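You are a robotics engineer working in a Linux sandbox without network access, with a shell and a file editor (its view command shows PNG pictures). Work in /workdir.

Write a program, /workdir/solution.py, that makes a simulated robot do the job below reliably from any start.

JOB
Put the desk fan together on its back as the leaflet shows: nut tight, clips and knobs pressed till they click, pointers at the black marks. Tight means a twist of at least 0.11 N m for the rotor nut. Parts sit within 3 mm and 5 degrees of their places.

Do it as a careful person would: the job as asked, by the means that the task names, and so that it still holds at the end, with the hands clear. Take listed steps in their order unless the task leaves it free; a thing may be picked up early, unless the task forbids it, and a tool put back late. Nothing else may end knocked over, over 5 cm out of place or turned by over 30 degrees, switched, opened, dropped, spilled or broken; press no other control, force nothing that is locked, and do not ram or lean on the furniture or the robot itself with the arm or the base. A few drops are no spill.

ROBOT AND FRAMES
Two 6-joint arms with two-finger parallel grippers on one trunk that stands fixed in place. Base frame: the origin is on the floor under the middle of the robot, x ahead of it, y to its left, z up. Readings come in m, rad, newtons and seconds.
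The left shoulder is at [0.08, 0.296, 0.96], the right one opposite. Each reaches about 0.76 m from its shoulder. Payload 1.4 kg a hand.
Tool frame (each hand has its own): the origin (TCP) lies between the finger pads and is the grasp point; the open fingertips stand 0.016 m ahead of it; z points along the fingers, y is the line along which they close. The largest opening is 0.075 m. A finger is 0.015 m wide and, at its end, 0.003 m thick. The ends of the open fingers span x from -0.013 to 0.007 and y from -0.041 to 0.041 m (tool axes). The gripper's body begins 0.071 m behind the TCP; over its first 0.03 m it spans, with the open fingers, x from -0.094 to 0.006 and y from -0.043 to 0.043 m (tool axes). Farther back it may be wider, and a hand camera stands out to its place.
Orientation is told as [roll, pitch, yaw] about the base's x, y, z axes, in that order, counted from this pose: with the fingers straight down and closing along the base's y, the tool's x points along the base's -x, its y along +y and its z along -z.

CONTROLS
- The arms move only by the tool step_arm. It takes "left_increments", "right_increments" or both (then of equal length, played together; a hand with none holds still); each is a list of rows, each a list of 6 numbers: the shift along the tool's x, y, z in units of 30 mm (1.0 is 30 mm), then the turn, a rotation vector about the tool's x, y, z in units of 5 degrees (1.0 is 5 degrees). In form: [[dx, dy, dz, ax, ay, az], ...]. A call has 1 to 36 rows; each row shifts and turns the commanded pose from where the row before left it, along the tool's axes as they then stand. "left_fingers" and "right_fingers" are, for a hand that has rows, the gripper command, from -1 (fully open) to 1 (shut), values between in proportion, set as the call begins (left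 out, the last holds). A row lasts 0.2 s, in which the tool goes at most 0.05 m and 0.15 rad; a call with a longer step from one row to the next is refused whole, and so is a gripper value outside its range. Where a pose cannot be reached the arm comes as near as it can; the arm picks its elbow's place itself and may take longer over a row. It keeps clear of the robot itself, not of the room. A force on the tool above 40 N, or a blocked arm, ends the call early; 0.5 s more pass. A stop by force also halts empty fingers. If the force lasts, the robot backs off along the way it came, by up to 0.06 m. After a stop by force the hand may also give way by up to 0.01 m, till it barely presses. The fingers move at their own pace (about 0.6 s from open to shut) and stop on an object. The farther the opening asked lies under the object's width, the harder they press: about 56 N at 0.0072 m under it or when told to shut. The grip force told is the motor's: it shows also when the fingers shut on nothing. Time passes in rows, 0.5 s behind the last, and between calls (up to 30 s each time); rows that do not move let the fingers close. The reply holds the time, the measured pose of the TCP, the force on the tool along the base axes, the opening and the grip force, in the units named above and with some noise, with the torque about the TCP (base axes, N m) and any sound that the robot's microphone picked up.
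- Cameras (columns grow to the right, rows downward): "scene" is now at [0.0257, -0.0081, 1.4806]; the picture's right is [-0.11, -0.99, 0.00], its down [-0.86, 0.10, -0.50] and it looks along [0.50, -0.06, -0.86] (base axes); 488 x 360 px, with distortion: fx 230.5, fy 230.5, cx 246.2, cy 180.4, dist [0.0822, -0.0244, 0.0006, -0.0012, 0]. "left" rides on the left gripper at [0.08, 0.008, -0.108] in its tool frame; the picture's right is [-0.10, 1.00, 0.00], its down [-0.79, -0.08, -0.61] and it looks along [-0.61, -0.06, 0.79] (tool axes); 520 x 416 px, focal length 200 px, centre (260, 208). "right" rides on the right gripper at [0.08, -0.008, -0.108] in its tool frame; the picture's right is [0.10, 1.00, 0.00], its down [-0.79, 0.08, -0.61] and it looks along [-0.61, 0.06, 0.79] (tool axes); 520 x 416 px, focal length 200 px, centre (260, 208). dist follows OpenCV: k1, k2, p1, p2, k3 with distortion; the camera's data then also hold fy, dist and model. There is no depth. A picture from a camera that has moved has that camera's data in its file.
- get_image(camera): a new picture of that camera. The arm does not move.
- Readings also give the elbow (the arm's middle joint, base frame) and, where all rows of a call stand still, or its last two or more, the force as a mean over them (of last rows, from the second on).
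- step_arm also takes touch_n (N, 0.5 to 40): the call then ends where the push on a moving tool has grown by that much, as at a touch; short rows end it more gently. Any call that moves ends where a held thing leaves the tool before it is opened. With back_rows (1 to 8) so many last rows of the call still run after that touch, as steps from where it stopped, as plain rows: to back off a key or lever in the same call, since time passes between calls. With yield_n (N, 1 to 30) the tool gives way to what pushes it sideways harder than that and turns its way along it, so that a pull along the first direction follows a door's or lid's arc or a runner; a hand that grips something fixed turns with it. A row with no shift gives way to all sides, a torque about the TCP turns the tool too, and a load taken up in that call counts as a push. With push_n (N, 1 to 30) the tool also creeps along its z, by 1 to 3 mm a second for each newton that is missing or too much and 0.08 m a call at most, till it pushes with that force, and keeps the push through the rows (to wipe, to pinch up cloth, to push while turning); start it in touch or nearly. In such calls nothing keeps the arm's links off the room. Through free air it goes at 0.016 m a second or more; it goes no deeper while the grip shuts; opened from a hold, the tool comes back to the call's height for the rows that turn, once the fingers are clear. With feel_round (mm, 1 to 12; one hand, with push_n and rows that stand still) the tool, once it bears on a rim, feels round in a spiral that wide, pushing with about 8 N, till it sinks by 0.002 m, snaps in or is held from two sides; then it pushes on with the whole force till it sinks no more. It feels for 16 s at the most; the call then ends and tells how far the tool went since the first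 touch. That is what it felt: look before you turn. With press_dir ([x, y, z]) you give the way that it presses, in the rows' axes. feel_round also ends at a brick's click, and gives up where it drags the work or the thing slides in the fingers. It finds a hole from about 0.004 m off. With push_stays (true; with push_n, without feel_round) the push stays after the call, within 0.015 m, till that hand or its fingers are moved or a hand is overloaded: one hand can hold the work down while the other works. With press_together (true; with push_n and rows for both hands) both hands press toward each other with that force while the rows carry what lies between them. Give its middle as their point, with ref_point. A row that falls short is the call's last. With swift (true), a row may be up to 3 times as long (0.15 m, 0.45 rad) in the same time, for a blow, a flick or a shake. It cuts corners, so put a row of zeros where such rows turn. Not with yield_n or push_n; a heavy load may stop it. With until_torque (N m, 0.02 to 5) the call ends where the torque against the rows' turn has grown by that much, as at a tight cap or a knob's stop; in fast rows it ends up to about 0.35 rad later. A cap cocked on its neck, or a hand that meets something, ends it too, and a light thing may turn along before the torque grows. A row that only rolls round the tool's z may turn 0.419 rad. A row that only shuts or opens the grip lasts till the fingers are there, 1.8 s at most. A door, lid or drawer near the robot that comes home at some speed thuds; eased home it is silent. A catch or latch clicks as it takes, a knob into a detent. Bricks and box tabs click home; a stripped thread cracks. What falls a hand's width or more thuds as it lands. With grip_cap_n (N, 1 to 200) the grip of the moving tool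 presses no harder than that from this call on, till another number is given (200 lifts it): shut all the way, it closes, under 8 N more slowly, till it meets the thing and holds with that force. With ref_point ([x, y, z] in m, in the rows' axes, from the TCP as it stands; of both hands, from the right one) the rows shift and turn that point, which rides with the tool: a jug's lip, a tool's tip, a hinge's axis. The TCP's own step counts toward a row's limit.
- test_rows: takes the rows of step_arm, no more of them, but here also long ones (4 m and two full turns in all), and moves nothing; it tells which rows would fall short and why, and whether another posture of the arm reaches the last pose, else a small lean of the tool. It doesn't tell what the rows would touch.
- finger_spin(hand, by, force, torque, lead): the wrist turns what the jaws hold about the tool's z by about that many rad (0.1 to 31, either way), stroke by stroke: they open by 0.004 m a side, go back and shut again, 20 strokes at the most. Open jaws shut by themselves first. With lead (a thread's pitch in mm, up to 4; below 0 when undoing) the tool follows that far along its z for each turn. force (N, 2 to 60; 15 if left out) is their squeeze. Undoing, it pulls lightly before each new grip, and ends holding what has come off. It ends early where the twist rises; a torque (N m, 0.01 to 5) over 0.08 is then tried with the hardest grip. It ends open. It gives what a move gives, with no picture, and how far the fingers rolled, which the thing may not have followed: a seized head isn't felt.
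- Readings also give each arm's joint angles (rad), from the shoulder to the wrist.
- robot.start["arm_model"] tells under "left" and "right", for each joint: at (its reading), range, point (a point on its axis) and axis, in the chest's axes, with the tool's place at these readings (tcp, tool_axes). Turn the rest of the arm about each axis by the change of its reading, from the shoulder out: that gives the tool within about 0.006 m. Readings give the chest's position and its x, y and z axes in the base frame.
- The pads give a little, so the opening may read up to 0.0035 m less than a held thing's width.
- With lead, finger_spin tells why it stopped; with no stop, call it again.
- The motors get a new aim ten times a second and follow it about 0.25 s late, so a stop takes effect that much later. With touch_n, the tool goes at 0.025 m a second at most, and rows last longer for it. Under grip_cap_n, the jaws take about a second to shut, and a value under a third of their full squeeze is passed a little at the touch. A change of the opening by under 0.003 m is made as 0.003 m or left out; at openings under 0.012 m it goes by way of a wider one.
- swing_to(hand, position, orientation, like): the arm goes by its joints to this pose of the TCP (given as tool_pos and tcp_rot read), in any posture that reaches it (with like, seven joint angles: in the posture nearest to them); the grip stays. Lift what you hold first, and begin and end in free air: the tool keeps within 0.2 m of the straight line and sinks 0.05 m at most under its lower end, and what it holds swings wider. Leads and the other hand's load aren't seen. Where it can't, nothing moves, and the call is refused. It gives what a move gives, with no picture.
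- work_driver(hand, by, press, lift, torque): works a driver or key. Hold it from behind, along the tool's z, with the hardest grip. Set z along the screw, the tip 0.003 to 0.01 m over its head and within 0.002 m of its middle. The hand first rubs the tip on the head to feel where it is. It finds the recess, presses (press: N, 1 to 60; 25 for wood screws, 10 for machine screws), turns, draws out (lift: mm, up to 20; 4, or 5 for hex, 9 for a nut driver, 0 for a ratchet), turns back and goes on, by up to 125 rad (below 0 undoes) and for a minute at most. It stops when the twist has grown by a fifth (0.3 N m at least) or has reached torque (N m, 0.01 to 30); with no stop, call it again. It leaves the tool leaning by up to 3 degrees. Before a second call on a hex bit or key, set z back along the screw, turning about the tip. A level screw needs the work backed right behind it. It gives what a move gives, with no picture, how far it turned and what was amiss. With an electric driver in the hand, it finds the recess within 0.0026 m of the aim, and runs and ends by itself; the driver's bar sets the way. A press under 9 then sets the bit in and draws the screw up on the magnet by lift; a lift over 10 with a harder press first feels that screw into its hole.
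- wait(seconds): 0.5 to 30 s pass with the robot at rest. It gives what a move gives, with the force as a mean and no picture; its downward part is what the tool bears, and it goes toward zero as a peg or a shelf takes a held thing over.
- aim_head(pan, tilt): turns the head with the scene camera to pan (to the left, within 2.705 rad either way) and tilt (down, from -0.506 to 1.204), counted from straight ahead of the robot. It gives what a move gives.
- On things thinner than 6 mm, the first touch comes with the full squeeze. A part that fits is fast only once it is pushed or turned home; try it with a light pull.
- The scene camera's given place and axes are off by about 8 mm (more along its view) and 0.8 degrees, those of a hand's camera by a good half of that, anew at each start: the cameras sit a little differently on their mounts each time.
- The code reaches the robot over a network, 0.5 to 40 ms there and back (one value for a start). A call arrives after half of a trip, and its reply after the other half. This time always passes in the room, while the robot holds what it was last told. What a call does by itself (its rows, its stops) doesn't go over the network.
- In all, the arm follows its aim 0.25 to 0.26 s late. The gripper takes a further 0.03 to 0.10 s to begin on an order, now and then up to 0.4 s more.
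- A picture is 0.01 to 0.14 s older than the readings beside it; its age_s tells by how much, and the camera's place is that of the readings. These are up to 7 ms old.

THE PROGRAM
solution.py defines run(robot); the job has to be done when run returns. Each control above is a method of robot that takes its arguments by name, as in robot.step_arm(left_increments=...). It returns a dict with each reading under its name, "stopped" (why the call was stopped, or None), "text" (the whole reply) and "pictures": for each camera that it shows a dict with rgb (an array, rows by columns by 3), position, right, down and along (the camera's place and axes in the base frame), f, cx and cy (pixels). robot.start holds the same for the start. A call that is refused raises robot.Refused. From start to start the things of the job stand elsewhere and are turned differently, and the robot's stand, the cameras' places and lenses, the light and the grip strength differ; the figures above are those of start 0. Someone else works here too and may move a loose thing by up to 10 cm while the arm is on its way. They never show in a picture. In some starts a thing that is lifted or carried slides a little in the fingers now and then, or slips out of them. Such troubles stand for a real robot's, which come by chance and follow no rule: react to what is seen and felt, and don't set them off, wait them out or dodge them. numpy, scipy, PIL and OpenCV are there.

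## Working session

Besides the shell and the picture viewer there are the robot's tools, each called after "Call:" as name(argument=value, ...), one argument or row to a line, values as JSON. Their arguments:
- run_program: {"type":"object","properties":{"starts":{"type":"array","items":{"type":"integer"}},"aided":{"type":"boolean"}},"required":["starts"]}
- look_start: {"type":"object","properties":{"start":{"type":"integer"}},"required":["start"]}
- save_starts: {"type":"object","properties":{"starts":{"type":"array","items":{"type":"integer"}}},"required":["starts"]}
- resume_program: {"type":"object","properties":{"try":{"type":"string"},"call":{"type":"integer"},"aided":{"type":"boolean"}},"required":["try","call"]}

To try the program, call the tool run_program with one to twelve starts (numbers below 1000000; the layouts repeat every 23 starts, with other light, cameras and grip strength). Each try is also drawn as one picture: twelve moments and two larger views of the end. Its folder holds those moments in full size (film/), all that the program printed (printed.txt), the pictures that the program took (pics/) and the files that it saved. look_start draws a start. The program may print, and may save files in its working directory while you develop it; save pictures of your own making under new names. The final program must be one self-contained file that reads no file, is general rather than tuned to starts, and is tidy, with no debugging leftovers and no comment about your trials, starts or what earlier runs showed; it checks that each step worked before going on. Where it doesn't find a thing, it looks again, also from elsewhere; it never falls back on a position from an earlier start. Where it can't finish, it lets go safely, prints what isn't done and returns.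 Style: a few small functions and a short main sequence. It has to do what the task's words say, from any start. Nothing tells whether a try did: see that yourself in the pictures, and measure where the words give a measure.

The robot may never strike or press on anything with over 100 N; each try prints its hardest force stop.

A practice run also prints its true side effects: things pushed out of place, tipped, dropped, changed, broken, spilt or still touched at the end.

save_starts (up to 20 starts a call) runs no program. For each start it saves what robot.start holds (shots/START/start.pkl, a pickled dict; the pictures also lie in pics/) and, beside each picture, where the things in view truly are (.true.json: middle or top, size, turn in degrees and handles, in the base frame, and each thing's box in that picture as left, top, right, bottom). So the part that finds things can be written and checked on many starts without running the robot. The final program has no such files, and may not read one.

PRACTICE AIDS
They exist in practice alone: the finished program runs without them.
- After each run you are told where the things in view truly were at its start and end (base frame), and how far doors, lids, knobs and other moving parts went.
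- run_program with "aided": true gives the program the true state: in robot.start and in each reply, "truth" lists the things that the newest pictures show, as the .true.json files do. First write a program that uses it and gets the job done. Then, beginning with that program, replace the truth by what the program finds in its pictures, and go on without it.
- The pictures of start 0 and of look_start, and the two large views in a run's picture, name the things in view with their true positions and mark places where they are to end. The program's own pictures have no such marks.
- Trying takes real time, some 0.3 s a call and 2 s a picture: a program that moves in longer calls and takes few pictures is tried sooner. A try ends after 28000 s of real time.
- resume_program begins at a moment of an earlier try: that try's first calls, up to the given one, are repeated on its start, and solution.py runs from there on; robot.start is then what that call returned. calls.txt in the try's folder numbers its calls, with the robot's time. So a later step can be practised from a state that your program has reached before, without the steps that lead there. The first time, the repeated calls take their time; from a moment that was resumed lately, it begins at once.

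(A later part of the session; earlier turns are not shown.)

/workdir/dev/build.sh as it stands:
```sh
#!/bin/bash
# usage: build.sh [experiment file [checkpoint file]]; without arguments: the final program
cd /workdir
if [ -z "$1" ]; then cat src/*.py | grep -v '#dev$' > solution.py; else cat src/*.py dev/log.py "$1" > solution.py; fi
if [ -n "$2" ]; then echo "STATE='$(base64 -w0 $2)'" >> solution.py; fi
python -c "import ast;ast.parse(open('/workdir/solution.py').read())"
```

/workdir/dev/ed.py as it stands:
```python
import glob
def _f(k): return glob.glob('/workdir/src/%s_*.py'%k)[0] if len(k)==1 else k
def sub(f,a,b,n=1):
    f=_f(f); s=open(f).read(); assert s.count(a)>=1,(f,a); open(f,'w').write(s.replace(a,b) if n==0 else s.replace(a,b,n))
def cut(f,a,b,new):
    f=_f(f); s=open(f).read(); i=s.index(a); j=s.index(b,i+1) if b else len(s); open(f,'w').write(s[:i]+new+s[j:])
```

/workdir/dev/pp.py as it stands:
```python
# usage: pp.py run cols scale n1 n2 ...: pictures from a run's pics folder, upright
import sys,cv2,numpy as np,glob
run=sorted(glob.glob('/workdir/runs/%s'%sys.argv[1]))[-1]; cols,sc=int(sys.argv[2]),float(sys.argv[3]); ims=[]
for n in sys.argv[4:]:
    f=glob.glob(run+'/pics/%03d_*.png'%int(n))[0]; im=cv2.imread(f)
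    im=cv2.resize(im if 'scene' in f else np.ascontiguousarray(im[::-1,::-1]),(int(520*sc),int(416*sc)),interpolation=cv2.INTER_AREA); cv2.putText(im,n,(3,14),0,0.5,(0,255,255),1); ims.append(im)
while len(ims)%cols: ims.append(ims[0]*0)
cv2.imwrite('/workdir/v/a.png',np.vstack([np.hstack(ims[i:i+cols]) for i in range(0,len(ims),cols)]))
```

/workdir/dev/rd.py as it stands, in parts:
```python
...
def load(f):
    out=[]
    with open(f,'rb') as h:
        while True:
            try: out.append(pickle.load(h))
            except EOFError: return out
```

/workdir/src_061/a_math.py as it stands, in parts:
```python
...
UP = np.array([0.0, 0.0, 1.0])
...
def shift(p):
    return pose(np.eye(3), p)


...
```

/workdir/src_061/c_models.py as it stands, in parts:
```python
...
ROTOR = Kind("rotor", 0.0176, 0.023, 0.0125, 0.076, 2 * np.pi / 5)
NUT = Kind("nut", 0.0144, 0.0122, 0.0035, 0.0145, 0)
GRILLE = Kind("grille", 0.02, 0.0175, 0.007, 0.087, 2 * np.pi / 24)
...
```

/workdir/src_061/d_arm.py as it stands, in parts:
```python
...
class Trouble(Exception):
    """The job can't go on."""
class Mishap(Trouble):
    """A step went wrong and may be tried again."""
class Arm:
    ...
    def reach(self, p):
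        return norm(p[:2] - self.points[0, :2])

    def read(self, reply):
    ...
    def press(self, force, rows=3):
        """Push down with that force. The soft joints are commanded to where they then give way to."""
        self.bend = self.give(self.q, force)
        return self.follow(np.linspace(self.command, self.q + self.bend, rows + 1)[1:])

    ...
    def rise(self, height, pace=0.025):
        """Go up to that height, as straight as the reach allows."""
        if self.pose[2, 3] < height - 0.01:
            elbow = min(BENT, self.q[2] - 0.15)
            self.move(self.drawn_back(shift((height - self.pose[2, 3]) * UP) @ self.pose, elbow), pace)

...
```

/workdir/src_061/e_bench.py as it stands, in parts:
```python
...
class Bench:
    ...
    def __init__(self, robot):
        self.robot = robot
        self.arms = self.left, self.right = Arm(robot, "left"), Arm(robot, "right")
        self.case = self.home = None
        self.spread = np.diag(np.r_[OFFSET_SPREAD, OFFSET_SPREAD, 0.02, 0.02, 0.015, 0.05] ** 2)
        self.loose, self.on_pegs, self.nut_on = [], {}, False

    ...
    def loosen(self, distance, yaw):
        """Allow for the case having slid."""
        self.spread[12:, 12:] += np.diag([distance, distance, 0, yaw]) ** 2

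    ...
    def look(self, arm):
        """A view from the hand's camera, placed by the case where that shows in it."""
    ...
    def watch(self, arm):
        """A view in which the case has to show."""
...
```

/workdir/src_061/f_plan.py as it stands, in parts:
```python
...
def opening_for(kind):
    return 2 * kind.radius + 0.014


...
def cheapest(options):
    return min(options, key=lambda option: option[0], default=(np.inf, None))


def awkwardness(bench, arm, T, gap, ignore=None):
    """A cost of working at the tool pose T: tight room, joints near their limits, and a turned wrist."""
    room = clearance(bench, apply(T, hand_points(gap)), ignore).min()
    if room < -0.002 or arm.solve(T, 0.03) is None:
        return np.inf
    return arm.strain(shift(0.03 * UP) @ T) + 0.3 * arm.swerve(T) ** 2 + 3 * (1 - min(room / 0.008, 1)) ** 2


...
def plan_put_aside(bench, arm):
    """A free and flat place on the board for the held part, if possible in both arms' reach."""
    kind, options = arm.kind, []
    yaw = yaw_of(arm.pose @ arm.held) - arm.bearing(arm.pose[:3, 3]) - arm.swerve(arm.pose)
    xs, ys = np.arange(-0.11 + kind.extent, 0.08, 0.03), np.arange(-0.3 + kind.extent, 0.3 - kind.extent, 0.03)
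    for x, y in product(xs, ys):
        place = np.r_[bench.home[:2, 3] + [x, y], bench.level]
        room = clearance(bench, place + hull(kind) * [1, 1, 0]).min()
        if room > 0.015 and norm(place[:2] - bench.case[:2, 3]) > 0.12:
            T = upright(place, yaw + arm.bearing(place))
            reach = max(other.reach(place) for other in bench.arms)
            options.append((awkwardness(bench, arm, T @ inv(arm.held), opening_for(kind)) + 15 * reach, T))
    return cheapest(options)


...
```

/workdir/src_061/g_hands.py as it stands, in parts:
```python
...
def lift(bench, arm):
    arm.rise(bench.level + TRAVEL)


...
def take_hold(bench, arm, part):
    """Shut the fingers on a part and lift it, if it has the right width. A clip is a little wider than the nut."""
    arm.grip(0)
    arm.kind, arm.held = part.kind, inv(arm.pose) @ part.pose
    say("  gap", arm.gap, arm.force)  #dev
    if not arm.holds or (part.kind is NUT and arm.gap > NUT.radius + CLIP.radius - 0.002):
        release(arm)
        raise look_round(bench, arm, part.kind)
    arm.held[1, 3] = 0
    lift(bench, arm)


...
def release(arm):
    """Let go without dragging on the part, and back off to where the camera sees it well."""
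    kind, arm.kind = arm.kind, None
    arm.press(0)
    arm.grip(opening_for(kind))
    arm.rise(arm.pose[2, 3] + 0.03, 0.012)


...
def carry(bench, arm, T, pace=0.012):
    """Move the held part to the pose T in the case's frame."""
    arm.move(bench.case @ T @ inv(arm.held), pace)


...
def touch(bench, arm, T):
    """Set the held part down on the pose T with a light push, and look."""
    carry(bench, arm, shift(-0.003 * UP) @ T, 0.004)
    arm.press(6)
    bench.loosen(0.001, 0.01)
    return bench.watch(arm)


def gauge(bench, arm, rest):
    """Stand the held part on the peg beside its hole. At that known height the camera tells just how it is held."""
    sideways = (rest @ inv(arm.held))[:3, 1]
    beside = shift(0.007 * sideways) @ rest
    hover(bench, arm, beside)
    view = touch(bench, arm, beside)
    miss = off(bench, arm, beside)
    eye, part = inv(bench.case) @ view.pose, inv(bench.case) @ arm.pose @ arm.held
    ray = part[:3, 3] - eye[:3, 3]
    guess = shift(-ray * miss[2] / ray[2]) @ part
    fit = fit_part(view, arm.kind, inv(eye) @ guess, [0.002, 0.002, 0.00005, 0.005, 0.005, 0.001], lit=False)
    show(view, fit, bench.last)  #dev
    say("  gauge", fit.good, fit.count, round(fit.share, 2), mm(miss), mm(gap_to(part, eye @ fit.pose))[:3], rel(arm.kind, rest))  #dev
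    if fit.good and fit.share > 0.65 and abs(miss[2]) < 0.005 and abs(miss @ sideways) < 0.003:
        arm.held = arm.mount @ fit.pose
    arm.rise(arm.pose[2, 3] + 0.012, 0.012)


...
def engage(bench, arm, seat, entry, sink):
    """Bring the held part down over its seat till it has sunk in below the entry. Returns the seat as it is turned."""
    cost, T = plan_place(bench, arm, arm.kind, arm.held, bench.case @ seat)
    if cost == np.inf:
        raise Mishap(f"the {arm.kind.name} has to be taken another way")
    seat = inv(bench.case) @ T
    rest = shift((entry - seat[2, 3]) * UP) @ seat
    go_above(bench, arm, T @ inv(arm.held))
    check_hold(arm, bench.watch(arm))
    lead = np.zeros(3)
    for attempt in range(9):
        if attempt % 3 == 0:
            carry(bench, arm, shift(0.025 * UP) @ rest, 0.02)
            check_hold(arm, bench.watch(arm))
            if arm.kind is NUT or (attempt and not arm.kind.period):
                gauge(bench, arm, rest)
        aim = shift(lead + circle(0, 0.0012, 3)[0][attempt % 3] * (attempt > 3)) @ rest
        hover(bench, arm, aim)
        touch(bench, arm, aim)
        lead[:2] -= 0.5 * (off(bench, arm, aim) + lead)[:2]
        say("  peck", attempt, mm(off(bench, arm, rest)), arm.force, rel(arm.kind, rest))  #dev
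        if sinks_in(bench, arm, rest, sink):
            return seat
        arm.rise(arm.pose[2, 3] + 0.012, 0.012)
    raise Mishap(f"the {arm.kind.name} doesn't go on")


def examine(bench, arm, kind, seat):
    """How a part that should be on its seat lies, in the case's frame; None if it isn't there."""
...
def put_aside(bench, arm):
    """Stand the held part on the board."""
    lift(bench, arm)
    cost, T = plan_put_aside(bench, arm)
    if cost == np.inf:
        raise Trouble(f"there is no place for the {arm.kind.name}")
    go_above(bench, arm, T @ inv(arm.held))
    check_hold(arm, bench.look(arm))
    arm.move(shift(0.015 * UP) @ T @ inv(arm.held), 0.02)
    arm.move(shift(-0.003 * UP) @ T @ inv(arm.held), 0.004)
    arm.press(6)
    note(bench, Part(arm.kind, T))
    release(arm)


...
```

```bash
cd /workdir && cat > dev/moves.py <<'EOF'
import sys,glob,numpy as np
sys.path.insert(0,'/workdir/dev'); from rd import load
seen=set()
for f in sorted(glob.glob('/workdir/runs/0*/log.pkl')):
    st=f.split('/')[-2].split('_')[1]
    try: L=load(f)
    except Exception as e: continue
    last={}
    for n,(name,k,r,_) in enumerate(L):
        T=r.get('truth') if isinstance(r,dict) else None
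        if not T or name not in('get_image','start'): continue
        for nm in ('fan rotor','front grille','rotor nut','speed knob','timer knob','desk fan case','grille clip'):
            P=[np.array(x['centre']) for x in T if x['name']==nm and 'centre' in x and (x['centre'][2]<0.765)]
            old=last.setdefault(nm,[])
            for p in P:
                if not old or min(np.linalg.norm(p-o) for o in old)>0.015:
                    if old and (nm!='grille clip' or len(old)>=4):
                        gone=[o for o in old if min(np.linalg.norm(o-q) for q in P)>0.015]
                        o=min(gone or old,key=lambda o:np.linalg.norm(o-p))
                        key=(st,nm,tuple(p.round(2)))
                        if key not in seen: seen.add(key); print(f.split('/')[-2],n,nm,o,'->',p,((p-o)[:2]*100).round(1),round(100*np.linalg.norm((p-o)[:2]),1))
                    old.append(p)
EOF
python dev/moves.py; grep -h "isn't where" runs/0[4-6]*/printed.txt | sort | uniq -c; ls -d runs/0[4-6]* | wc -l
```

```text
012_start2 44 front grille [ 0.645 -0.22   0.758] -> [ 0.652 -0.237  0.758] [ 0.7 -1.7] 1.8
012_start2 44 grille clip [ 0.51  -0.15   0.754] -> [ 0.5   -0.193  0.754] [-1.  -4.3] 4.4
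029_start1 249 grille clip [ 0.495 -0.265  0.754] -> [ 0.536 -0.32   0.754] [ 4.1 -5.5] 6.9
029_start1 249 grille clip [ 0.495 -0.265  0.754] -> [ 0.497 -0.287  0.754] [ 0.2 -2.2] 2.2
031_start1 71 speed knob [0.535 0.225 0.756] -> [0.472 0.173 0.756] [-6.3 -5.2] 8.2
032_start3 298 grille clip [0.49  0.26  0.754] -> [0.548 0.257 0.754] [ 5.8 -0.3] 5.8
032_start3 302 grille clip [0.548 0.257 0.754] -> [0.576 0.255 0.754] [ 2.8 -0.2] 2.8
032_start3 390 grille clip [0.49  0.26  0.754] -> [0.473 0.273 0.754] [-1.7  1.3] 2.1
032_start6 423 grille clip [ 0.51  -0.2    0.754] -> [ 0.48  -0.213  0.754] [-3.  -1.3] 3.3
033_start10 370 grille clip [0.49  0.21  0.754] -> [0.496 0.258 0.754] [0.6 4.8] 4.8
033_start10 383 front grille [ 0.645 -0.22   0.758] -> [ 0.621 -0.218  0.758] [-2.4  0.2] 2.4
033_start11 436 speed knob [0.535 0.225 0.756] -> [0.482 0.15  0.756] [-5.3 -7.5] 9.2
033_start12 468 grille clip [ 0.495 -0.265  0.754] -> [ 0.48  -0.272  0.754] [-1.5 -0.7] 1.7
033_start8 67 rotor nut [0.535 0.1   0.755] -> [0.583 0.093 0.755] [ 4.8 -0.7] 4.9
033_start8 69 rotor nut [0.583 0.093 0.755] -> [0.609 0.089 0.755] [ 2.6 -0.4] 2.6
037_start10 509 grille clip [ 0.506 -0.292  0.754] -> [ 0.457 -0.251  0.754] [-4.9  4.1] 6.4
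037_start10 528 grille clip [ 0.457 -0.251  0.754] -> [ 0.459 -0.28   0.754] [ 0.2 -2.9] 2.9
037_start14 42 fan rotor [0.649 0.161 0.76 ] -> [0.606 0.192 0.76 ] [-4.3  3.1] 5.3
037_start14 366 grille clip [ 0.472 -0.375  0.751] -> [ 0.497 -0.392  0.746] [ 2.5 -1.7] 3.0
037_start14 366 grille clip [ 0.472 -0.375  0.751] -> [ 0.463 -0.357  0.754] [-0.9  1.8] 2.0
037_start14 400 grille clip [ 0.472 -0.375  0.751] -> [ 0.507 -0.361  0.754] [3.5 1.4] 3.8
037_start15 64 rotor nut [0.535 0.2   0.755] -> [0.603 0.191 0.755] [ 6.8 -0.9] 6.9
037_start16 42 fan rotor [0.649 0.161 0.76 ] -> [0.605 0.192 0.76 ] [-4.4  3.1] 5.4
037_start17 371 grille clip [ 0.495 -0.265  0.754] -> [ 0.494 -0.297  0.754] [-0.1 -3.2] 3.2
037_start18 38 fan rotor [0.649 0.261 0.76 ] -> [0.67  0.223 0.76 ] [ 2.1 -3.8] 4.3
037_start18 421 grille clip [ 0.51  -0.1    0.754] -> [ 0.475 -0.116  0.754] [-3.5 -1.6] 3.8
037_start5 62 rotor nut [0.535 0.15  0.755] -> [0.576 0.118 0.755] [ 4.1 -3.2] 5.2
038_start23 400 speed knob [0.535 0.325 0.756] -> [0.585 0.265 0.756] [ 5. -6.] 7.8
038_start30 369 grille clip [ 0.495 -0.265  0.754] -> [ 0.519 -0.299  0.754] [ 2.4 -3.4] 4.2
038_start30 371 grille clip [ 0.519 -0.299  0.754] -> [ 0.549 -0.34   0.754] [ 3.  -4.1] 5.1
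038_start31 541 grille clip [ 0.576 -0.44   0.746] -> [ 0.563 -0.22   0.754] [-1.3 22. ] 22.0
038_start31 681 grille clip [ 0.563 -0.22   0.754] -> [ 0.564 -0.188  0.754] [0.1 3.2] 3.2
038_start31 839 grille clip [ 0.51  -0.2    0.754] -> [ 0.476 -0.217  0.754] [-3.4 -1.7] 3.8
038_start31 979 grille clip [ 0.495 -0.265  0.754] -> [ 0.475 -0.273  0.754] [-2.  -0.8] 2.2
038_start32 38 fan rotor [0.649 0.211 0.76 ] -> [0.673 0.161 0.76 ] [ 2.4 -5. ] 5.5
040_start34 72 rotor nut [0.535 0.1   0.755] -> [0.595 0.107 0.755] [6.  0.7] 6.0
040_start34 74 rotor nut [0.595 0.107 0.755] -> [0.621 0.111 0.755] [2.6 0.4] 2.6
040_start35 479 timer knob [0.475 0.225 0.756] -> [0.473 0.172 0.756] [-0.2 -5.3] 5.3
040_start36 43 fan rotor [0.649 0.111 0.76 ] -> [0.637 0.146 0.76 ] [-1.2  3.5] 3.7
040_start37 43 fan rotor [0.649 0.161 0.76 ] -> [0.671 0.113 0.76 ] [ 2.2 -4.8] 5.3
040_start38 385 grille clip [ 0.547 -0.334  0.746] -> [ 0.515 -0.325  0.746] [-3.2  0.9] 3.3
040_start38 387 grille clip [ 0.515 -0.325  0.746] -> [ 0.468 -0.312  0.746] [-4.7  1.3] 4.9
040_start39 372 grille clip [ 0.495 -0.265  0.754] -> [ 0.478 -0.26   0.754] [-1.7  0.5] 1.8
040_start40 340 grille clip [ 0.495 -0.265  0.754] -> [ 0.482 -0.323  0.754] [-1.3 -5.8] 5.9
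041_start48 77 rotor nut [0.535 0.15  0.755] -> [0.522 0.127 0.755] [-1.3 -2.3] 2.6
041_start48 334 front grille [ 0.645 -0.22   0.758] -> [ 0.613 -0.197  0.758] [-3.2  2.3] 3.9
041_start48 391 grille clip [0.49  0.21  0.754] -> [0.51  0.187 0.754] [ 2.  -2.3] 3.0
041_start48 524 speed knob [0.535 0.275 0.756] -> [0.498 0.185 0.756] [-3.7 -9. ] 9.7
041_start49 49 fan rotor [0.649 0.261 0.76 ] -> [0.612 0.242 0.76 ] [-3.7 -1.9] 4.2
041_start49 294 front grille [ 0.645 -0.17   0.758] -> [ 0.609 -0.132  0.758] [-3.6  3.8] 5.2
041_start49 294 grille clip [ 0.51  -0.1    0.754] -> [ 0.487 -0.095  0.754] [-2.3  0.5] 2.4
041_start49 329 grille clip [0.49  0.26  0.754] -> [0.562 0.258 0.754] [ 7.2 -0.2] 7.2
041_start49 467 grille clip [0.49  0.26  0.754] -> [0.469 0.249 0.754] [-2.1 -1.1] 2.4
041_start49 504 speed knob [0.543 0.357 0.756] -> [0.523 0.308 0.756] [-2.  -4.9] 5.3
041_start49 558 timer knob [0.438 0.345 0.753] -> [0.503 0.281 0.756] [ 6.5 -6.4] 9.1
041_start50 53 fan rotor [0.649 0.161 0.76 ] -> [0.609 0.138 0.76 ] [-4.  -2.3] 4.6
041_start51 49 fan rotor [0.649 0.211 0.76 ] -> [0.613 0.197 0.76 ] [-3.6 -1.4] 3.9
041_start51 84 rotor nut [0.535 0.15  0.755] -> [0.59  0.155 0.755] [5.5 0.5] 5.5
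041_start51 86 rotor nut [0.59  0.155 0.755] -> [0.631 0.159 0.755] [4.1 0.4] 4.1
041_start51 326 front grille [ 0.645 -0.22   0.758] -> [ 0.612 -0.2    0.758] [-3.3  2. ] 3.9
041_start51 369 grille clip [0.49  0.21  0.754] -> [0.511 0.191 0.754] [ 2.1 -1.9] 2.8
041_start51 501 speed knob [0.535 0.275 0.756] -> [0.497 0.18  0.756] [-3.8 -9.5] 10.2
058_start35 472 grille clip [ 0.509 -0.201  0.754] -> [ 0.478 -0.182  0.754] [-3.1  1.9] 3.6
059_start35 243 speed knob [0.534 0.224 0.756] -> [0.533 0.172 0.756] [-0.1 -5.2] 5.2
      2 Trying again: the blue knob isn't where it was.
      4 Trying again: the case isn't where it was.
     15 Trying again: the clip isn't where it was.
      1 Trying again: the grille isn't where it was.
      5 Trying again: the nut isn't where it was.
      2 Trying again: the orange knob isn't where it was.
      5 Trying again: the rotor isn't where it was.
92
```

```bash
cd /workdir && ls runs/061_start4615/pics/*.png | xargs -n1 basename | sed -n 12,36p | tr '\n' ' '; echo; sed -n 38,62p runs/061_start4615/calls.txt | awk '{printf "%s:%s:%s ",$1,$2,$4}'; echo;  ls runs/061_start4619/pics/*.png | xargs -n1 basename | sed -n 22,46p | tr '\n' ' '; echo; sed -n 62,100p runs/061_start4619/calls.txt | awk '{printf "%s:%s:%s ",$1,$2,$4}'
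```

```text
027_left.png 030_left.png 032_left.png 042_left.png 045_left.png 049_left.png 060_left.png 061_left.png 064_left.png 068_left.png 074_left.png 076_left.png 078_left.png 080_left.png 084_left.png 087_left.png 092_left.png 095_left.png 099_left.png 105_left.png 107_left.png 109_left.png 113_left.png 116_left.png 118_left.png 
38:68.4:step_arm 39:68.5:get_image 40:70.3:step_arm 41:71.1:step_arm 42:71.8:step_arm 43:73.3:step_arm 44:75.8:step_arm 45:76.6:swing_to 46:77.7:step_arm 47:78.7:step_arm 48:79.6:step_arm 49:79.7:get_image 50:79.7:get_image 51:84.9:step_arm 52:84.9:get_image 53:89.1:step_arm 54:90.9:step_arm 55:91.0:get_image 56:92.8:step_arm 57:93.7:step_arm 58:95.5:step_arm 59:99.6:step_arm 60:99.7:get_image 61:100.7:step_arm 62:100.7:get_image 
070_left.png 074_left.png 077_left.png 082_left.png 086_left.png 089_left.png 095_left.png 098_left.png 100_left.png 102_left.png 104_left.png 107_left.png 111_left.png 113_left.png 115_left.png 118_left.png 132_right.png 144_right.png 156_right.png 168_right.png 179_right.png 191_right.png 202_right.png 213_right.png 224_right.png 
62:94.4:step_arm 63:95.5:step_arm 64:95.5:get_image 65:96.8:step_arm 66:97.8:step_arm 67:98.9:step_arm 68:98.9:get_image 69:101.5:step_arm 70:104.4:step_arm 71:104.4:get_image 72:107.2:step_arm 73:109.4:step_arm 74:109.4:get_image 75:111.2:step_arm 76:112.1:step_arm 77:113.7:step_arm 78:116.1:step_arm 79:116.1:get_image 80:117.3:step_arm 81:117.3:get_image 82:118.3:step_arm 83:118.3:get_image 84:119.1:step_arm 85:119.1:get_image 86:119.9:step_arm 87:119.9:get_image 88:121.3:step_arm 89:122.4:step_arm 90:122.5:get_image 91:123.5:step_arm 92:124.2:step_arm 93:124.2:get_image 94:125.0:step_arm 95:125.0:get_image 96:125.8:step_arm 97:125.8:get_image 98:127.2:step_arm 99:128.3:step_arm 100:128.3:get_image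 
```

```bash
cd /workdir && python dev/pp.py 061_start4615 4 0.55 49 60 61 64 && cp v/a.png v/b.png && python dev/pp.py 061_start4619 4 0.55 70 74 77 82 && python -c "
import cv2,numpy as np
cv2.imwrite('v/a.png',np.vstack([cv2.imread('v/b.png'),cv2.imread('v/a.png')]))"; sed -n 48,66p runs/061_start4619/calls.txt | awk '{printf "%s:%s:%s ",$1,$2,$4}'
```

```text
48:81.1:step_arm 49:85.8:step_arm 50:85.8:get_image 51:86.8:step_arm 52:86.8:get_image 53:87.9:step_arm 54:87.9:get_image 55:88.7:step_arm 56:88.7:get_image 57:89.5:step_arm 58:89.5:get_image 59:91.1:step_arm 60:92.2:step_arm 61:92.2:get_image 62:94.4:step_arm 63:95.5:step_arm 64:95.5:get_image 65:96.8:step_arm 66:97.8:step_arm 
```

View /workdir/v/a.png

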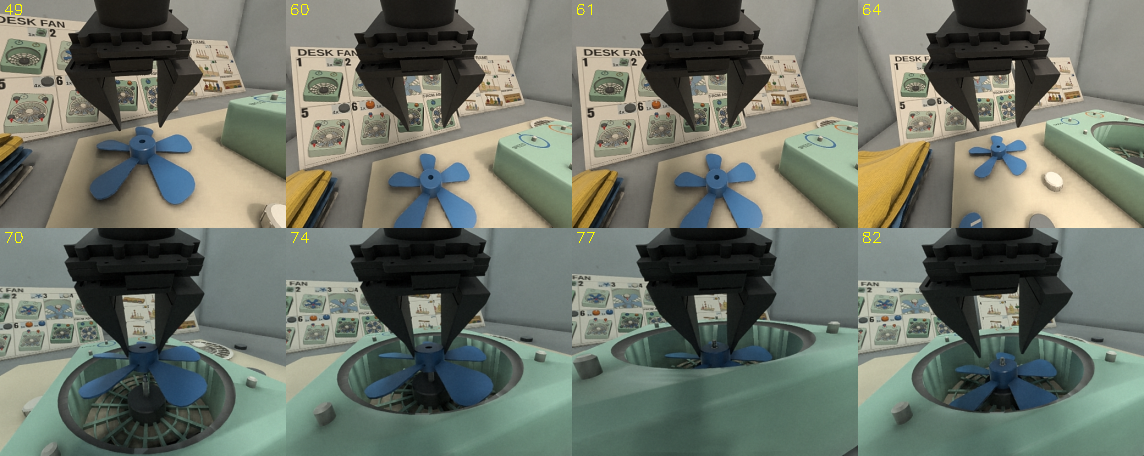

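```bash
cd /workdir && sed -n 100,300p runs/061_start4619/calls.txt | awk '{printf "%s%s",($4=="get_image"?"\n"$1":"$2" I ":($4=="swing_to"?"SWING ":"s ")),""}'; echo; ls runs/061_start4619/pics/*.png | xargs -n1 basename | sed -n 37,62p | tr '\n' ' '
```

```text
100:128.3 I s s s s s s SWING s s s 
111:156.1 I s s s s s s s s s 
121:180.8 I s s s s s s s s s 
131:205.2 I s s s s s s s s s 
141:230.3 I s s s s s s s s s 
151:253.7 I s s s s s s s s s 
161:277.6 I s s s s s s s s s 
171:304.1 I s s s s s s s s s 
181:327.9 I s s s s s s s s s 
191:352.8 I s s s s s s s s s 
201:378.0 I s s s s s s s s s 
211:404.2 I s s s s s s s s s 
221:429.4 I s s s s s s s s s s 
232:453.0 I s s s s s s s s 
241:461.6 I s s 
244:471.7 I s s s s SWING s s s s s 
255:487.0 I s s s s s s s s s 
265:496.7 I s s s s SWING s s s s s 
276:506.7 I s s s s s s s s s 
286:516.9 I s s 
289:522.3 I s 
291:523.5 I s s s s s s s s s 
118_left.png 132_right.png 144_right.png 156_right.png 168_right.png 179_right.png 191_right.png 202_right.png 213_right.png 224_right.png 235_right.png 246_right.png 257_right.png 269_right.png 278_right.png 282_right.png 293_right.png 304_right.png 315_right.png 325_right.png 329_right.png 331_right.png 341_right.png 343_right.png 347_right.png 352_right.png 
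```

```bash
cd /workdir && sed -n 219,246p runs/061_start4619/calls.txt | awk '{printf "%s:%s:%s ",$1,$2,$4}'; python dev/pp.py 061_start4619 4 0.6 257 269 278 282
```

```text
219:424.8:step_arm 220:429.4:step_arm 221:429.4:get_image 222:430.9:step_arm 223:431.7:step_arm 224:432.6:step_arm 225:433.8:step_arm 226:440.9:step_arm 227:442.1:step_arm 228:443.0:step_arm 229:444.1:step_arm 230:448.3:step_arm 231:453.0:step_arm 232:453.0:get_image 233:454.5:step_arm 234:455.4:step_arm 235:456.1:step_arm 236:457.1:step_arm 237:458.0:step_arm 238:459.1:step_arm 239:460.2:step_arm 240:461.5:step_arm 241:461.6:get_image 242:467.1:step_arm 243:471.7:step_arm 244:471.7:get_image 245:473.4:step_arm 246:474.8:step_arm 
```

View /workdir/v/a.png

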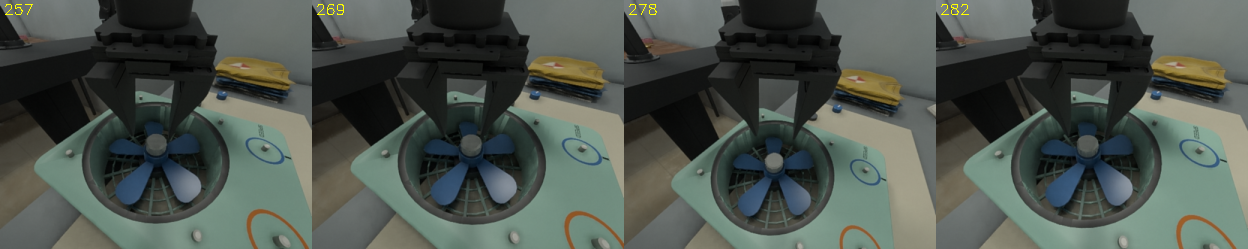

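```bash
cd /workdir && python - <<'EOF'
exec(open('dev/ed.py').read())
sub('g','''    """Set the held part down on the pose T with a light push, and look."""
    carry(bench, arm, shift(-0.003 * UP) @ T, 0.004)
    arm.press(6)
    bench.loosen(0.001, 0.01)
    return bench.watch(arm)
''','''    """Set the held part down on the pose T with a light push."""
    carry(bench, arm, shift(-0.003 * UP) @ T, 0.004)
    arm.press(6)
    bench.loosen(0.001, 0.01)
''')
sub('g','''    view = touch(bench, arm, beside)
''','''    touch(bench, arm, beside)
    view = bench.watch(arm)
''')
sub('g','''        touch(bench, arm, aim)
''','''        touch(bench, arm, aim)
        bench.watch(arm)
''')
sub('h','''    release(arm)
    bench.loosen(0.002, 0.02)
    found = examine(bench, arm, kind, seat)''','''    release(arm)
    arm.rise(bench.level + 0.105)
    bench.loosen(0.002, 0.02)
    found = examine(bench, arm, kind, seat)''')
sub('g','''    arm.held[1, 3] = 0
    lift(bench, arm)''','''    arm.held[1, 3], bench.vacated = 0, part.pose
    lift(bench, arm)''')
sub('e','self.case = self.home = None','self.case = self.home = self.vacated = None')
sub('f','''    """A free and flat place on the board for the held part, if possible in both arms' reach."""''','''    """A free and flat place on the board for the held part, best in both arms' reach; else where it came from."""''')
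sub('f','''            options.append((awkwardness(bench, arm, T @ inv(arm.held), opening_for(kind)) + 15 * reach, T))
    return cheapest(options)''','''            options.append((awkwardness(bench, arm, T @ inv(arm.held), opening_for(kind)) + 15 * reach, T))
    cost, T = cheapest(options)
    return T if cost < np.inf else bench.vacated''')
sub('g','''    cost, T = plan_put_aside(bench, arm)
    if cost == np.inf:
        raise Trouble(f"there is no place for the {arm.kind.name}")
''','''    T = plan_put_aside(bench, arm)
''')
EOF
cat dev/full.py; grep -h -A30 "===== rotor" runs/040_start37/dbg.txt runs/038_start32/dbg.txt runs/037_start18/dbg.txt | grep -E "pick rotor|examine|peck" | cut -c1-120; echo; for r in runs/04[01]_*; do awk '/===== rotor/{f=1} /===== nut/{f=0} f&&/examine/{print}' $r/dbg.txt; done | cut -c1-110
cat > dev/aside.py <<'EOF'
# test harness: a mishap strikes while the rotor, the nut and the grille are held over the case
_struck=set(); _hover=hover
def hover(bench,arm,T):
    if arm.kind.name not in _struck and arm.kind in (ROTOR,GRILLE,NUT):
        _struck.add(arm.kind.name); raise Mishap('test')
    return _hover(bench,arm,T)
STEPS=STEPS[:4]
EOF
cat dev/full.py >> dev/aside.py; dev/build.sh dev/aside.py
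```

```text
def run(robot):
    robot=Logged(robot); first=0
    if 'STATE' in globals():
        bench=restore(robot); first=bench.step
    else: bench=Bench(robot)
    for i,(name,*step) in list(enumerate(STEPS))[first:]:
        bench.step=i; checkpoint(bench); say('=====',name)
        try: persist(bench,*step)
        except (Trouble,robot.Refused) as trouble:
            print('STOPPED at',name,trouble); say('GAVE UP',trouble); break
    else: print('done')
    withdraw(bench)
    if _T[0]:
        robot.aim_head(pan=0,tilt=0.85); robot.get_image(camera='scene')
        say('FINAL',*['%s:%s'%(k.name[:2],rel(k,T)[5:]) for k,T in [(ROTOR,ROTOR_SEAT),(NUT,NUT_SEAT),(GRILLE,GRILLE_SEAT)]+[(CLIP,shift((*p,CASE_TOP))) for p in PINS]+[(k,shift((*p,CASE_TOP))) for k,p in zip(KNOBS,SHAFTS)]])
41 pick rotor left 1.62 [650.2 165.  745.    0.    0.   54.1] [ 0. 32.]
51 pick rotor left 2.28 [671.8 117.5 744.1   0.    0.   54. ] [ 0. 40.]
69   peck 0 [-1.4  1.5 -9.5] [ 2.2 -1.6  4.2] TRUE [ -2  -3 -10] t1 y0
76   examine True 79 0.56 [-0.6  0.6  0.6 -0.4 -0.5 -0.9] TRUE [-1 -4  0] t0 y0
36 pick rotor left 1.29 [641.1 230.9 747.4   0.2   0.   55.3] [ 0. 28.]
45 pick rotor left 1.86 [668.1 181.1 747.5   0.1  -0.1  54.9] [ 0. 36.]
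63   peck 0 [-1.4  0.2 -9.7] [ 4.1 -3.3  2.7] TRUE [ -2  -3 -10] t1 y1
70   examine True 80 0.56 [ 0.2 -1.   0.3 -0.1 -0.4  0.8] TRUE [-1 -4  0] t0 y1
99   peck 0 [ 0.3 -0.1 -2.7] [-3.   3.   4.6] TRUE [ 1  0 -2] t0 y-119
106   examine True 58 0.91 [ 0.1  0.1  4.  -0.   0.   2.3] TRUE [1 0 4] t0 y-178
36 pick rotor left 1.46 [657.  256.9 748.1  -0.1  -0.1  53.4] [-12.  32.]
45 pick rotor left 1.91 [678.  219.8 748.5  -0.2  -0.3  53. ] [ 0. 36.]
64   peck 0 [-2.   0.4 -9.4] [ 2.2 -1.1  2.2] TRUE [ -2  -3 -10] t2 y1
71   examine True 82 0.58 [ 0.5  0.1  0.2 -0.5 -0.2 -0.3] TRUE [ 0 -3  0] t0 y1
100   peck 0 [ 0.5 -0.3 -2.7] [ 6.1 -4.2  7.1] TRUE [ 0  0 -2] t0 y-120
107   examine True 57 0.9 [ 0.2  0.1  3.9 -0.   0.   0. ] TRUE [0 0 4] t0 y167

62   examine True 84 0.59 [-0.3 -0.2  0.5 -0.3 -0.2 -0.4] TRUE [-1 -5  0] t0 y-1
66   examine True 79 0.56 [-0.4  0.3  0.8 -0.3 -0.1 -5.8] TRUE [-1 -4  0] t0 y-6
67   examine True 85 0.6 [-0.4 -0.2  0.5 -0.1 -0.2 -0.3] TRUE [-1 -4  0] t0 y0
76   examine True 96 0.68 [-0.3  0.3  0.7 -0.2 -0.1  0.3] TRUE [-1 -4  0] t0 y1
76   examine True 79 0.56 [-0.6  0.6  0.6 -0.4 -0.5 -0.9] TRUE [-1 -4  0] t0 y0
62   examine True 91 0.65 [-0.  -0.3  0.6  0.  -0.3 -0.2] TRUE [ 0 -4  0] t0 y0
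64   examine True 92 0.65 [-0.4  0.9  0.3 -0.3  0.  -1.3] TRUE [-1 -3  0] t0 y-1
62   examine True 87 0.61 [-0.8  0.5  1.  -0.3 -0.2  5.9] TRUE [ 0 -4  0] t0 y6
62   examine True 86 0.61 [ 0.1 -0.   0.6 -0.2 -0.3  0.1] TRUE [ 0 -4  0] t0 y0
66   examine True 81 0.57 [-0.7 -0.   0.7 -0.3 -0.3  0. ] TRUE [ 0 -3  0] t0 y0
62   examine True 97 0.68 [ 0.  -0.2  0.4 -0.1 -0.1  0.2] TRUE [-1 -3  0] t0 y0
62   examine True 88 0.62 [-0.6 -0.1  0.7 -0.2 -0.3 -1.3] TRUE [-1 -4  0] t0 y-1
62   examine True 88 0.62 [-0.2 -0.1  0.5 -0.3 -0.   0.2] TRUE [-1 -4  0] t0 y0
78   examine True 98 0.69 [-0.2  0.1  0.8 -0.2 -0.2 -0.3] TRUE [-1 -4  0] t0 y0
82   examine True 86 0.61 [-0.2 -0.3  0.5 -0.3 -0.  -0.7] TRUE [-1 -4  0] t0 y0
78   examine True 97 0.69 [-0.1  0.2  0.6 -0.1  0.1 -0.2] TRUE [ 0 -4  0] t0 y0
```

Call:
run_program(
  starts=[4620,4615,4613],
  aided=true,
)

```text
start 4620: the program ran to its end; ended at 643 s after 393 calls; force stops 0; side effects: none; picture: runs/062_start4620/film.png
truly, at the start (base frame, m): fan rotor middle [0.649, 0.161, 0.76], turned -90.0 degrees; front grille middle [0.645, -0.27, 0.758], turned -90.0 degrees; rotor nut middle [0.535, 0.1, 0.755], turned 180.0 degrees; grille clip middle [0.51, -0.2, 0.754], turned 180.0 degrees; grille clip middle [0.495, -0.265, 0.754], turned 180.0 degrees; grille clip middle [0.494, -0.372, 0.752], turned 20.0 degrees; grille clip middle [0.49, 0.16, 0.754], turned 180.0 degrees; speed knob middle [0.535, 0.225, 0.756], turned -55.0 degrees; timer knob middle [0.438, 0.243, 0.753], turned -86.0 degrees; desk fan case middle [0.595, -0.05, 0.786], turned -90.0 degrees; drying board middle [0.595, -0.05, 0.744], turned -90.0 degrees; yellow t-shirt middle [0.593, 0.41, 0.792], its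 own corners (two of the hem, then the upper outer ends) [[0.703, 0.436, 0.795], [0.7, 0.36, 0.789], [0.621, 0.343, 0.791], [0.624, 0.473, 0.792]], the middle of its top edge [0.705, 0.412, 0.791], 27% lying open
truly, at the end (base frame, m): fan rotor middle [0.528, -0.04, 0.782], turned 0.0 degrees; front grille middle [0.524, -0.039, 0.82], turned -60.0 degrees; rotor nut middle [0.525, -0.039, 0.802], turned -103.0 degrees; grille clip middle [0.51, -0.2, 0.754], turned 180.0 degrees; grille clip middle [0.495, -0.265, 0.754], turned 180.0 degrees; grille clip middle [0.493, -0.372, 0.751], turned 20.0 degrees; grille clip middle [0.49, 0.16, 0.754], turned 180.0 degrees; speed knob middle [0.535, 0.225, 0.756], turned -55.0 degrees; timer knob middle [0.438, 0.243, 0.753], turned -87.0 degrees; yellow t-shirt middle [0.593, 0.41, 0.792], its own corners (two of the hem, then the upper outer ends) [[0.703, 0.436, 0.795], [0.7, 0.36, 0.789], [0.621, 0.343, 0.791], [0.624, 0.473, 0.792]], the middle of its top edge [0.705, 0.412, 0.791], 27% lying open; folded t-shirt middle [0.613, 0.402, 0.771], turned -89.0 degrees; folded t-shirt middle [0.611, 0.405, 0.75], turned -91.0 degrees
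truly, parts that move: room door lever turns from 0 (shut) to 40 (open) degrees: -0 at the start, -0 to -0 on the way, -0 at the end
Trying again: test.
Trying again: test.
Trying again: test.
done

start 4615: the program ran to its end; ended at 661 s after 394 calls; force stops 0; side effects: none; picture: runs/062_start4615/film.png
truly, at the start (base frame, m): fan rotor middle [0.649, 0.261, 0.76], turned -90.0 degrees; front grille middle [0.645, -0.17, 0.758], turned -90.0 degrees; rotor nut middle [0.535, 0.2, 0.755], turned 180.0 degrees; grille clip middle [0.51, -0.1, 0.754], turned 180.0 degrees; grille clip middle [0.495, -0.165, 0.754], turned 180.0 degrees; grille clip middle [0.547, -0.334, 0.746], turned -68.0 degrees; grille clip middle [0.49, 0.26, 0.754], turned 180.0 degrees; speed knob middle [0.522, 0.339, 0.756], turned -177.0 degrees; timer knob middle [0.451, 0.361, 0.756], turned 177.0 degrees; room door lever middle [0.338, -0.634, 1.021], turned to -0.0 degrees (shut 0.0, open 40.0); desk fan case middle [0.595, 0.05, 0.786], turned -90.0 degrees; drying board middle [0.595, 0.05, 0.744], turned -90.0 degrees; yellow t-shirt middle [0.593, 0.51, 0.792], its own corners (two of the hem, then the upper outer ends) [[0.704, 0.535, 0.795], [0.701, 0.46, 0.789], [0.621, 0.443, 0.791], [0.624, 0.573, 0.792]], the middle of its top edge [0.705, 0.512, 0.791], 27% lying open
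truly, at the end (base frame, m): fan rotor middle [0.533, 0.054, 0.782], turned -1.0 degrees; front grille middle [0.53, 0.054, 0.82], turned -60.0 degrees; rotor nut middle [0.53, 0.054, 0.802], turned -120.0 degrees; grille clip middle [0.514, -0.103, 0.754], turned 173.0 degrees; grille clip middle [0.495, -0.165, 0.754], turned 180.0 degrees; grille clip middle [0.547, -0.334, 0.746], turned -68.0 degrees; grille clip middle [0.49, 0.26, 0.754], turned 180.0 degrees; speed knob middle [0.522, 0.339, 0.756], turned -177.0 degrees; timer knob middle [0.452, 0.361, 0.756], turned 177.0 degrees; room door lever middle [0.338, -0.634, 1.021], turned to -0.0 degrees (shut 0.0, open 40.0); yellow t-shirt middle [0.593, 0.51, 0.792], its own corners (two of the hem, then the upper outer ends) [[0.704, 0.535, 0.795], [0.701, 0.46, 0.789], [0.621, 0.443, 0.791], [0.624, 0.573, 0.792]], the middle of its top edge [0.705, 0.512, 0.791], 27% lying open; folded t-shirt middle [0.613, 0.502, 0.771], turned -89.0 degrees; desk fan case middle [0.53, 0.079, 0.786], turned -1.0 degrees; folded t-shirt middle [0.611, 0.505, 0.75], turned -91.0 degrees
truly, parts that move: room door lever turns from 0 (shut) to 40 (open) degrees: -0 at the start, -0 to -0 on the way, -0 at the end
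Trying again: test.
Trying again: test.
Trying again: test.
done

start 4613: the program ran to its end; ended at 668 s after 394 calls; force stops 0; side effects: none; picture: runs/062_start4613/film.png
truly, at the start (base frame, m): fan rotor middle [0.649, 0.111, 0.76], turned -90.0 degrees; front grille middle [0.645, -0.32, 0.758], turned -90.0 degrees; rotor nut middle [0.535, 0.05, 0.755], turned -180.0 degrees; grille clip middle [0.51, -0.25, 0.754], turned -180.0 degrees; grille clip middle [0.495, -0.315, 0.754], turned -180.0 degrees; grille clip middle [0.505, -0.407, 0.754], turned 75.0 degrees; grille clip middle [0.49, 0.11, 0.754], turned -180.0 degrees; speed knob middle [0.535, 0.175, 0.756], turned -55.0 degrees; timer knob middle [0.457, 0.183, 0.756], turned -88.0 degrees; yellow t-shirt middle [0.593, 0.36, 0.792], its own corners (two of the hem, then the upper outer ends) [[0.703, 0.386, 0.795], [0.7, 0.31, 0.789], [0.621, 0.293, 0.791], [0.624, 0.423, 0.792]], the middle of its top edge [0.705, 0.362, 0.791], 27% lying open; folded t-shirt middle [0.613, 0.352, 0.771], turned -89.0 degrees; folded t-shirt middle [0.611, 0.355, 0.75], turned -91.0 degrees; desk fan case middle [0.595, -0.1, 0.786], turned -90.0 degrees
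truly, at the end (base frame, m): fan rotor middle [0.526, -0.089, 0.782], turned 1.0 degrees; front grille middle [0.521, -0.089, 0.82], turned -60.0 degrees; rotor nut middle [0.522, -0.089, 0.802], turned -93.0 degrees; grille clip middle [0.509, -0.25, 0.754], turned 180.0 degrees; grille clip middle [0.494, -0.315, 0.754], turned 180.0 degrees; grille clip middle [0.504, -0.407, 0.754], turned 75.0 degrees; grille clip middle [0.489, 0.11, 0.754], turned 180.0 degrees; speed knob middle [0.534, 0.175, 0.756], turned -55.0 degrees; timer knob middle [0.456, 0.183, 0.756], turned -88.0 degrees; yellow t-shirt middle [0.593, 0.36, 0.792], its own corners (two of the hem, then the upper outer ends) [[0.703, 0.386, 0.795], [0.7, 0.31, 0.789], [0.621, 0.293, 0.791], [0.624, 0.423, 0.792]], the middle of its top edge [0.705, 0.362, 0.791], 27% lying open; folded t-shirt middle [0.613, 0.352, 0.771], turned -89.0 degrees; folded t-shirt middle [0.611, 0.355, 0.75], turned -91.0 degrees; desk fan case middle [0.522, -0.064, 0.786], turned 0.0 degrees; drying board middle [0.594, -0.1, 0.744], turned -90.0 degrees
truly, parts that move: room door lever turns from 0 (shut) to 40 (open) degrees: -0 at the start, -0 to -0 on the way, -0 at the end
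Trying again: test.
Trying again: test.
Trying again: test.
done
```

```bash
cd /workdir && for r in runs/062_*; do echo $r; awk '/===== rotor/{f=1} /===== nut/{f=0} f&&/examine|pick|STOPPED|peck/{print}' $r/dbg.txt | cut -c1-110; grep -E "pick (nut|grille)" $r/dbg.txt | cut -c1-100; done; dev/build.sh && python dev/lint.py && cp solution.py solution_final_063.py && rm -rf src_063 && cp -r src src_063
```

```text
runs/062_start4613
41 pick rotor left 1.53 [632.3 120.5 748.4   0.    0.   54.6] [ 0. 32.]
68 pick rotor left 1.55 [633.5 116.8 750.1   0.    0.  -18. ] [ 0. 32.]
84   peck 0 [-1.5  0.5 -9.7] [ 2.9 -3.   3. ] TRUE [ -2  -3 -10] t1 y0
91   examine True 96 0.68 [-0.5 -0.2  0.7 -0.2 -0.1  0.1] TRUE [ 0 -4  0] t0 y0
95 pick nut left 1.08 [527.3  52.8 744.1   0.    0.    0. ] [ 0. 28.]
123 pick nut right 0.71 [460.3  68.9 749.6   0.    0.   -0. ] [-24.  20.]
339 pick grille right 1.04 [ 635.8 -315.1  750.8    0.     0.     0.6] [ 0. 28.]
367 pick grille right 0.88 [ 625.9 -310.1  750.6    0.     0.     1. ] [ 0. 24.]
runs/062_start4615
37 pick rotor left 1.47 [656.6 253.2 747.1   0.    0.  -19.4] [-12.  32.]
63 pick rotor left 1.5 [657.8 255.9 747.4   0.    0.  -19.7] [ 0. 32.]
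80   peck 0 [ -0.9   0.8 -10. ] [-3.   2.5  2.6] TRUE [ -1  -4 -10] t1 y0
87   examine True 97 0.68 [ 0.3 -0.1  0.2 -0.1 -0.3  0.1] TRUE [ 0 -4  0] t0 y0
91 pick nut left 0.38 [545.7 189.1 740.6   0.    0.    0. ] [12. 16.]
117 pick nut left 0.35 [476.2 201.8 744.3   0.    0.    0. ] [ 0. 12.]
340 pick grille right 1.44 [ 640.3 -184.6  747.1    0.     0.    -1.6] [ 0. 32.]
367 pick grille right 1.36 [ 610.7 -174.3  746.4    0.     0.     0. ] [ 0. 32.]
runs/062_start4620
41 pick rotor left 1.49 [646.2 171.8 746.5   0.    0.   55. ] [ 0. 32.]
68 pick rotor left 1.49 [645.6 168.3 746.1   0.    0.   54.3] [ 0. 32.]
86   peck 0 [-1.7  0.5 -9.6] [ 4.4 -4.5  2.5] TRUE [ -2  -3 -10] t1 y0
93   examine True 94 0.66 [-0.4 -0.4  0.5 -0.2 -0.2 -0. ] TRUE [-1 -3  0] t0 y0
97 pick nut left 0.77 [538.9 104.  741.8   0.    0.   -0. ] [ 0. 24.]
123 pick nut left 0.77 [507.9 117.9 743.2   0.    0.    0. ] [ 0. 24.]
328 pick grille right 1.33 [ 651.7 -263.9  746.8    0.     0.    15.6] [ 0. 32.]
355 pick grille right 1.11 [ 640.3 -258.3  747.5    0.     0.     1.2] [ 0. 28.]
long engage 25
long tighten_nut 29
undefined set()
0 long lines of 1622
```

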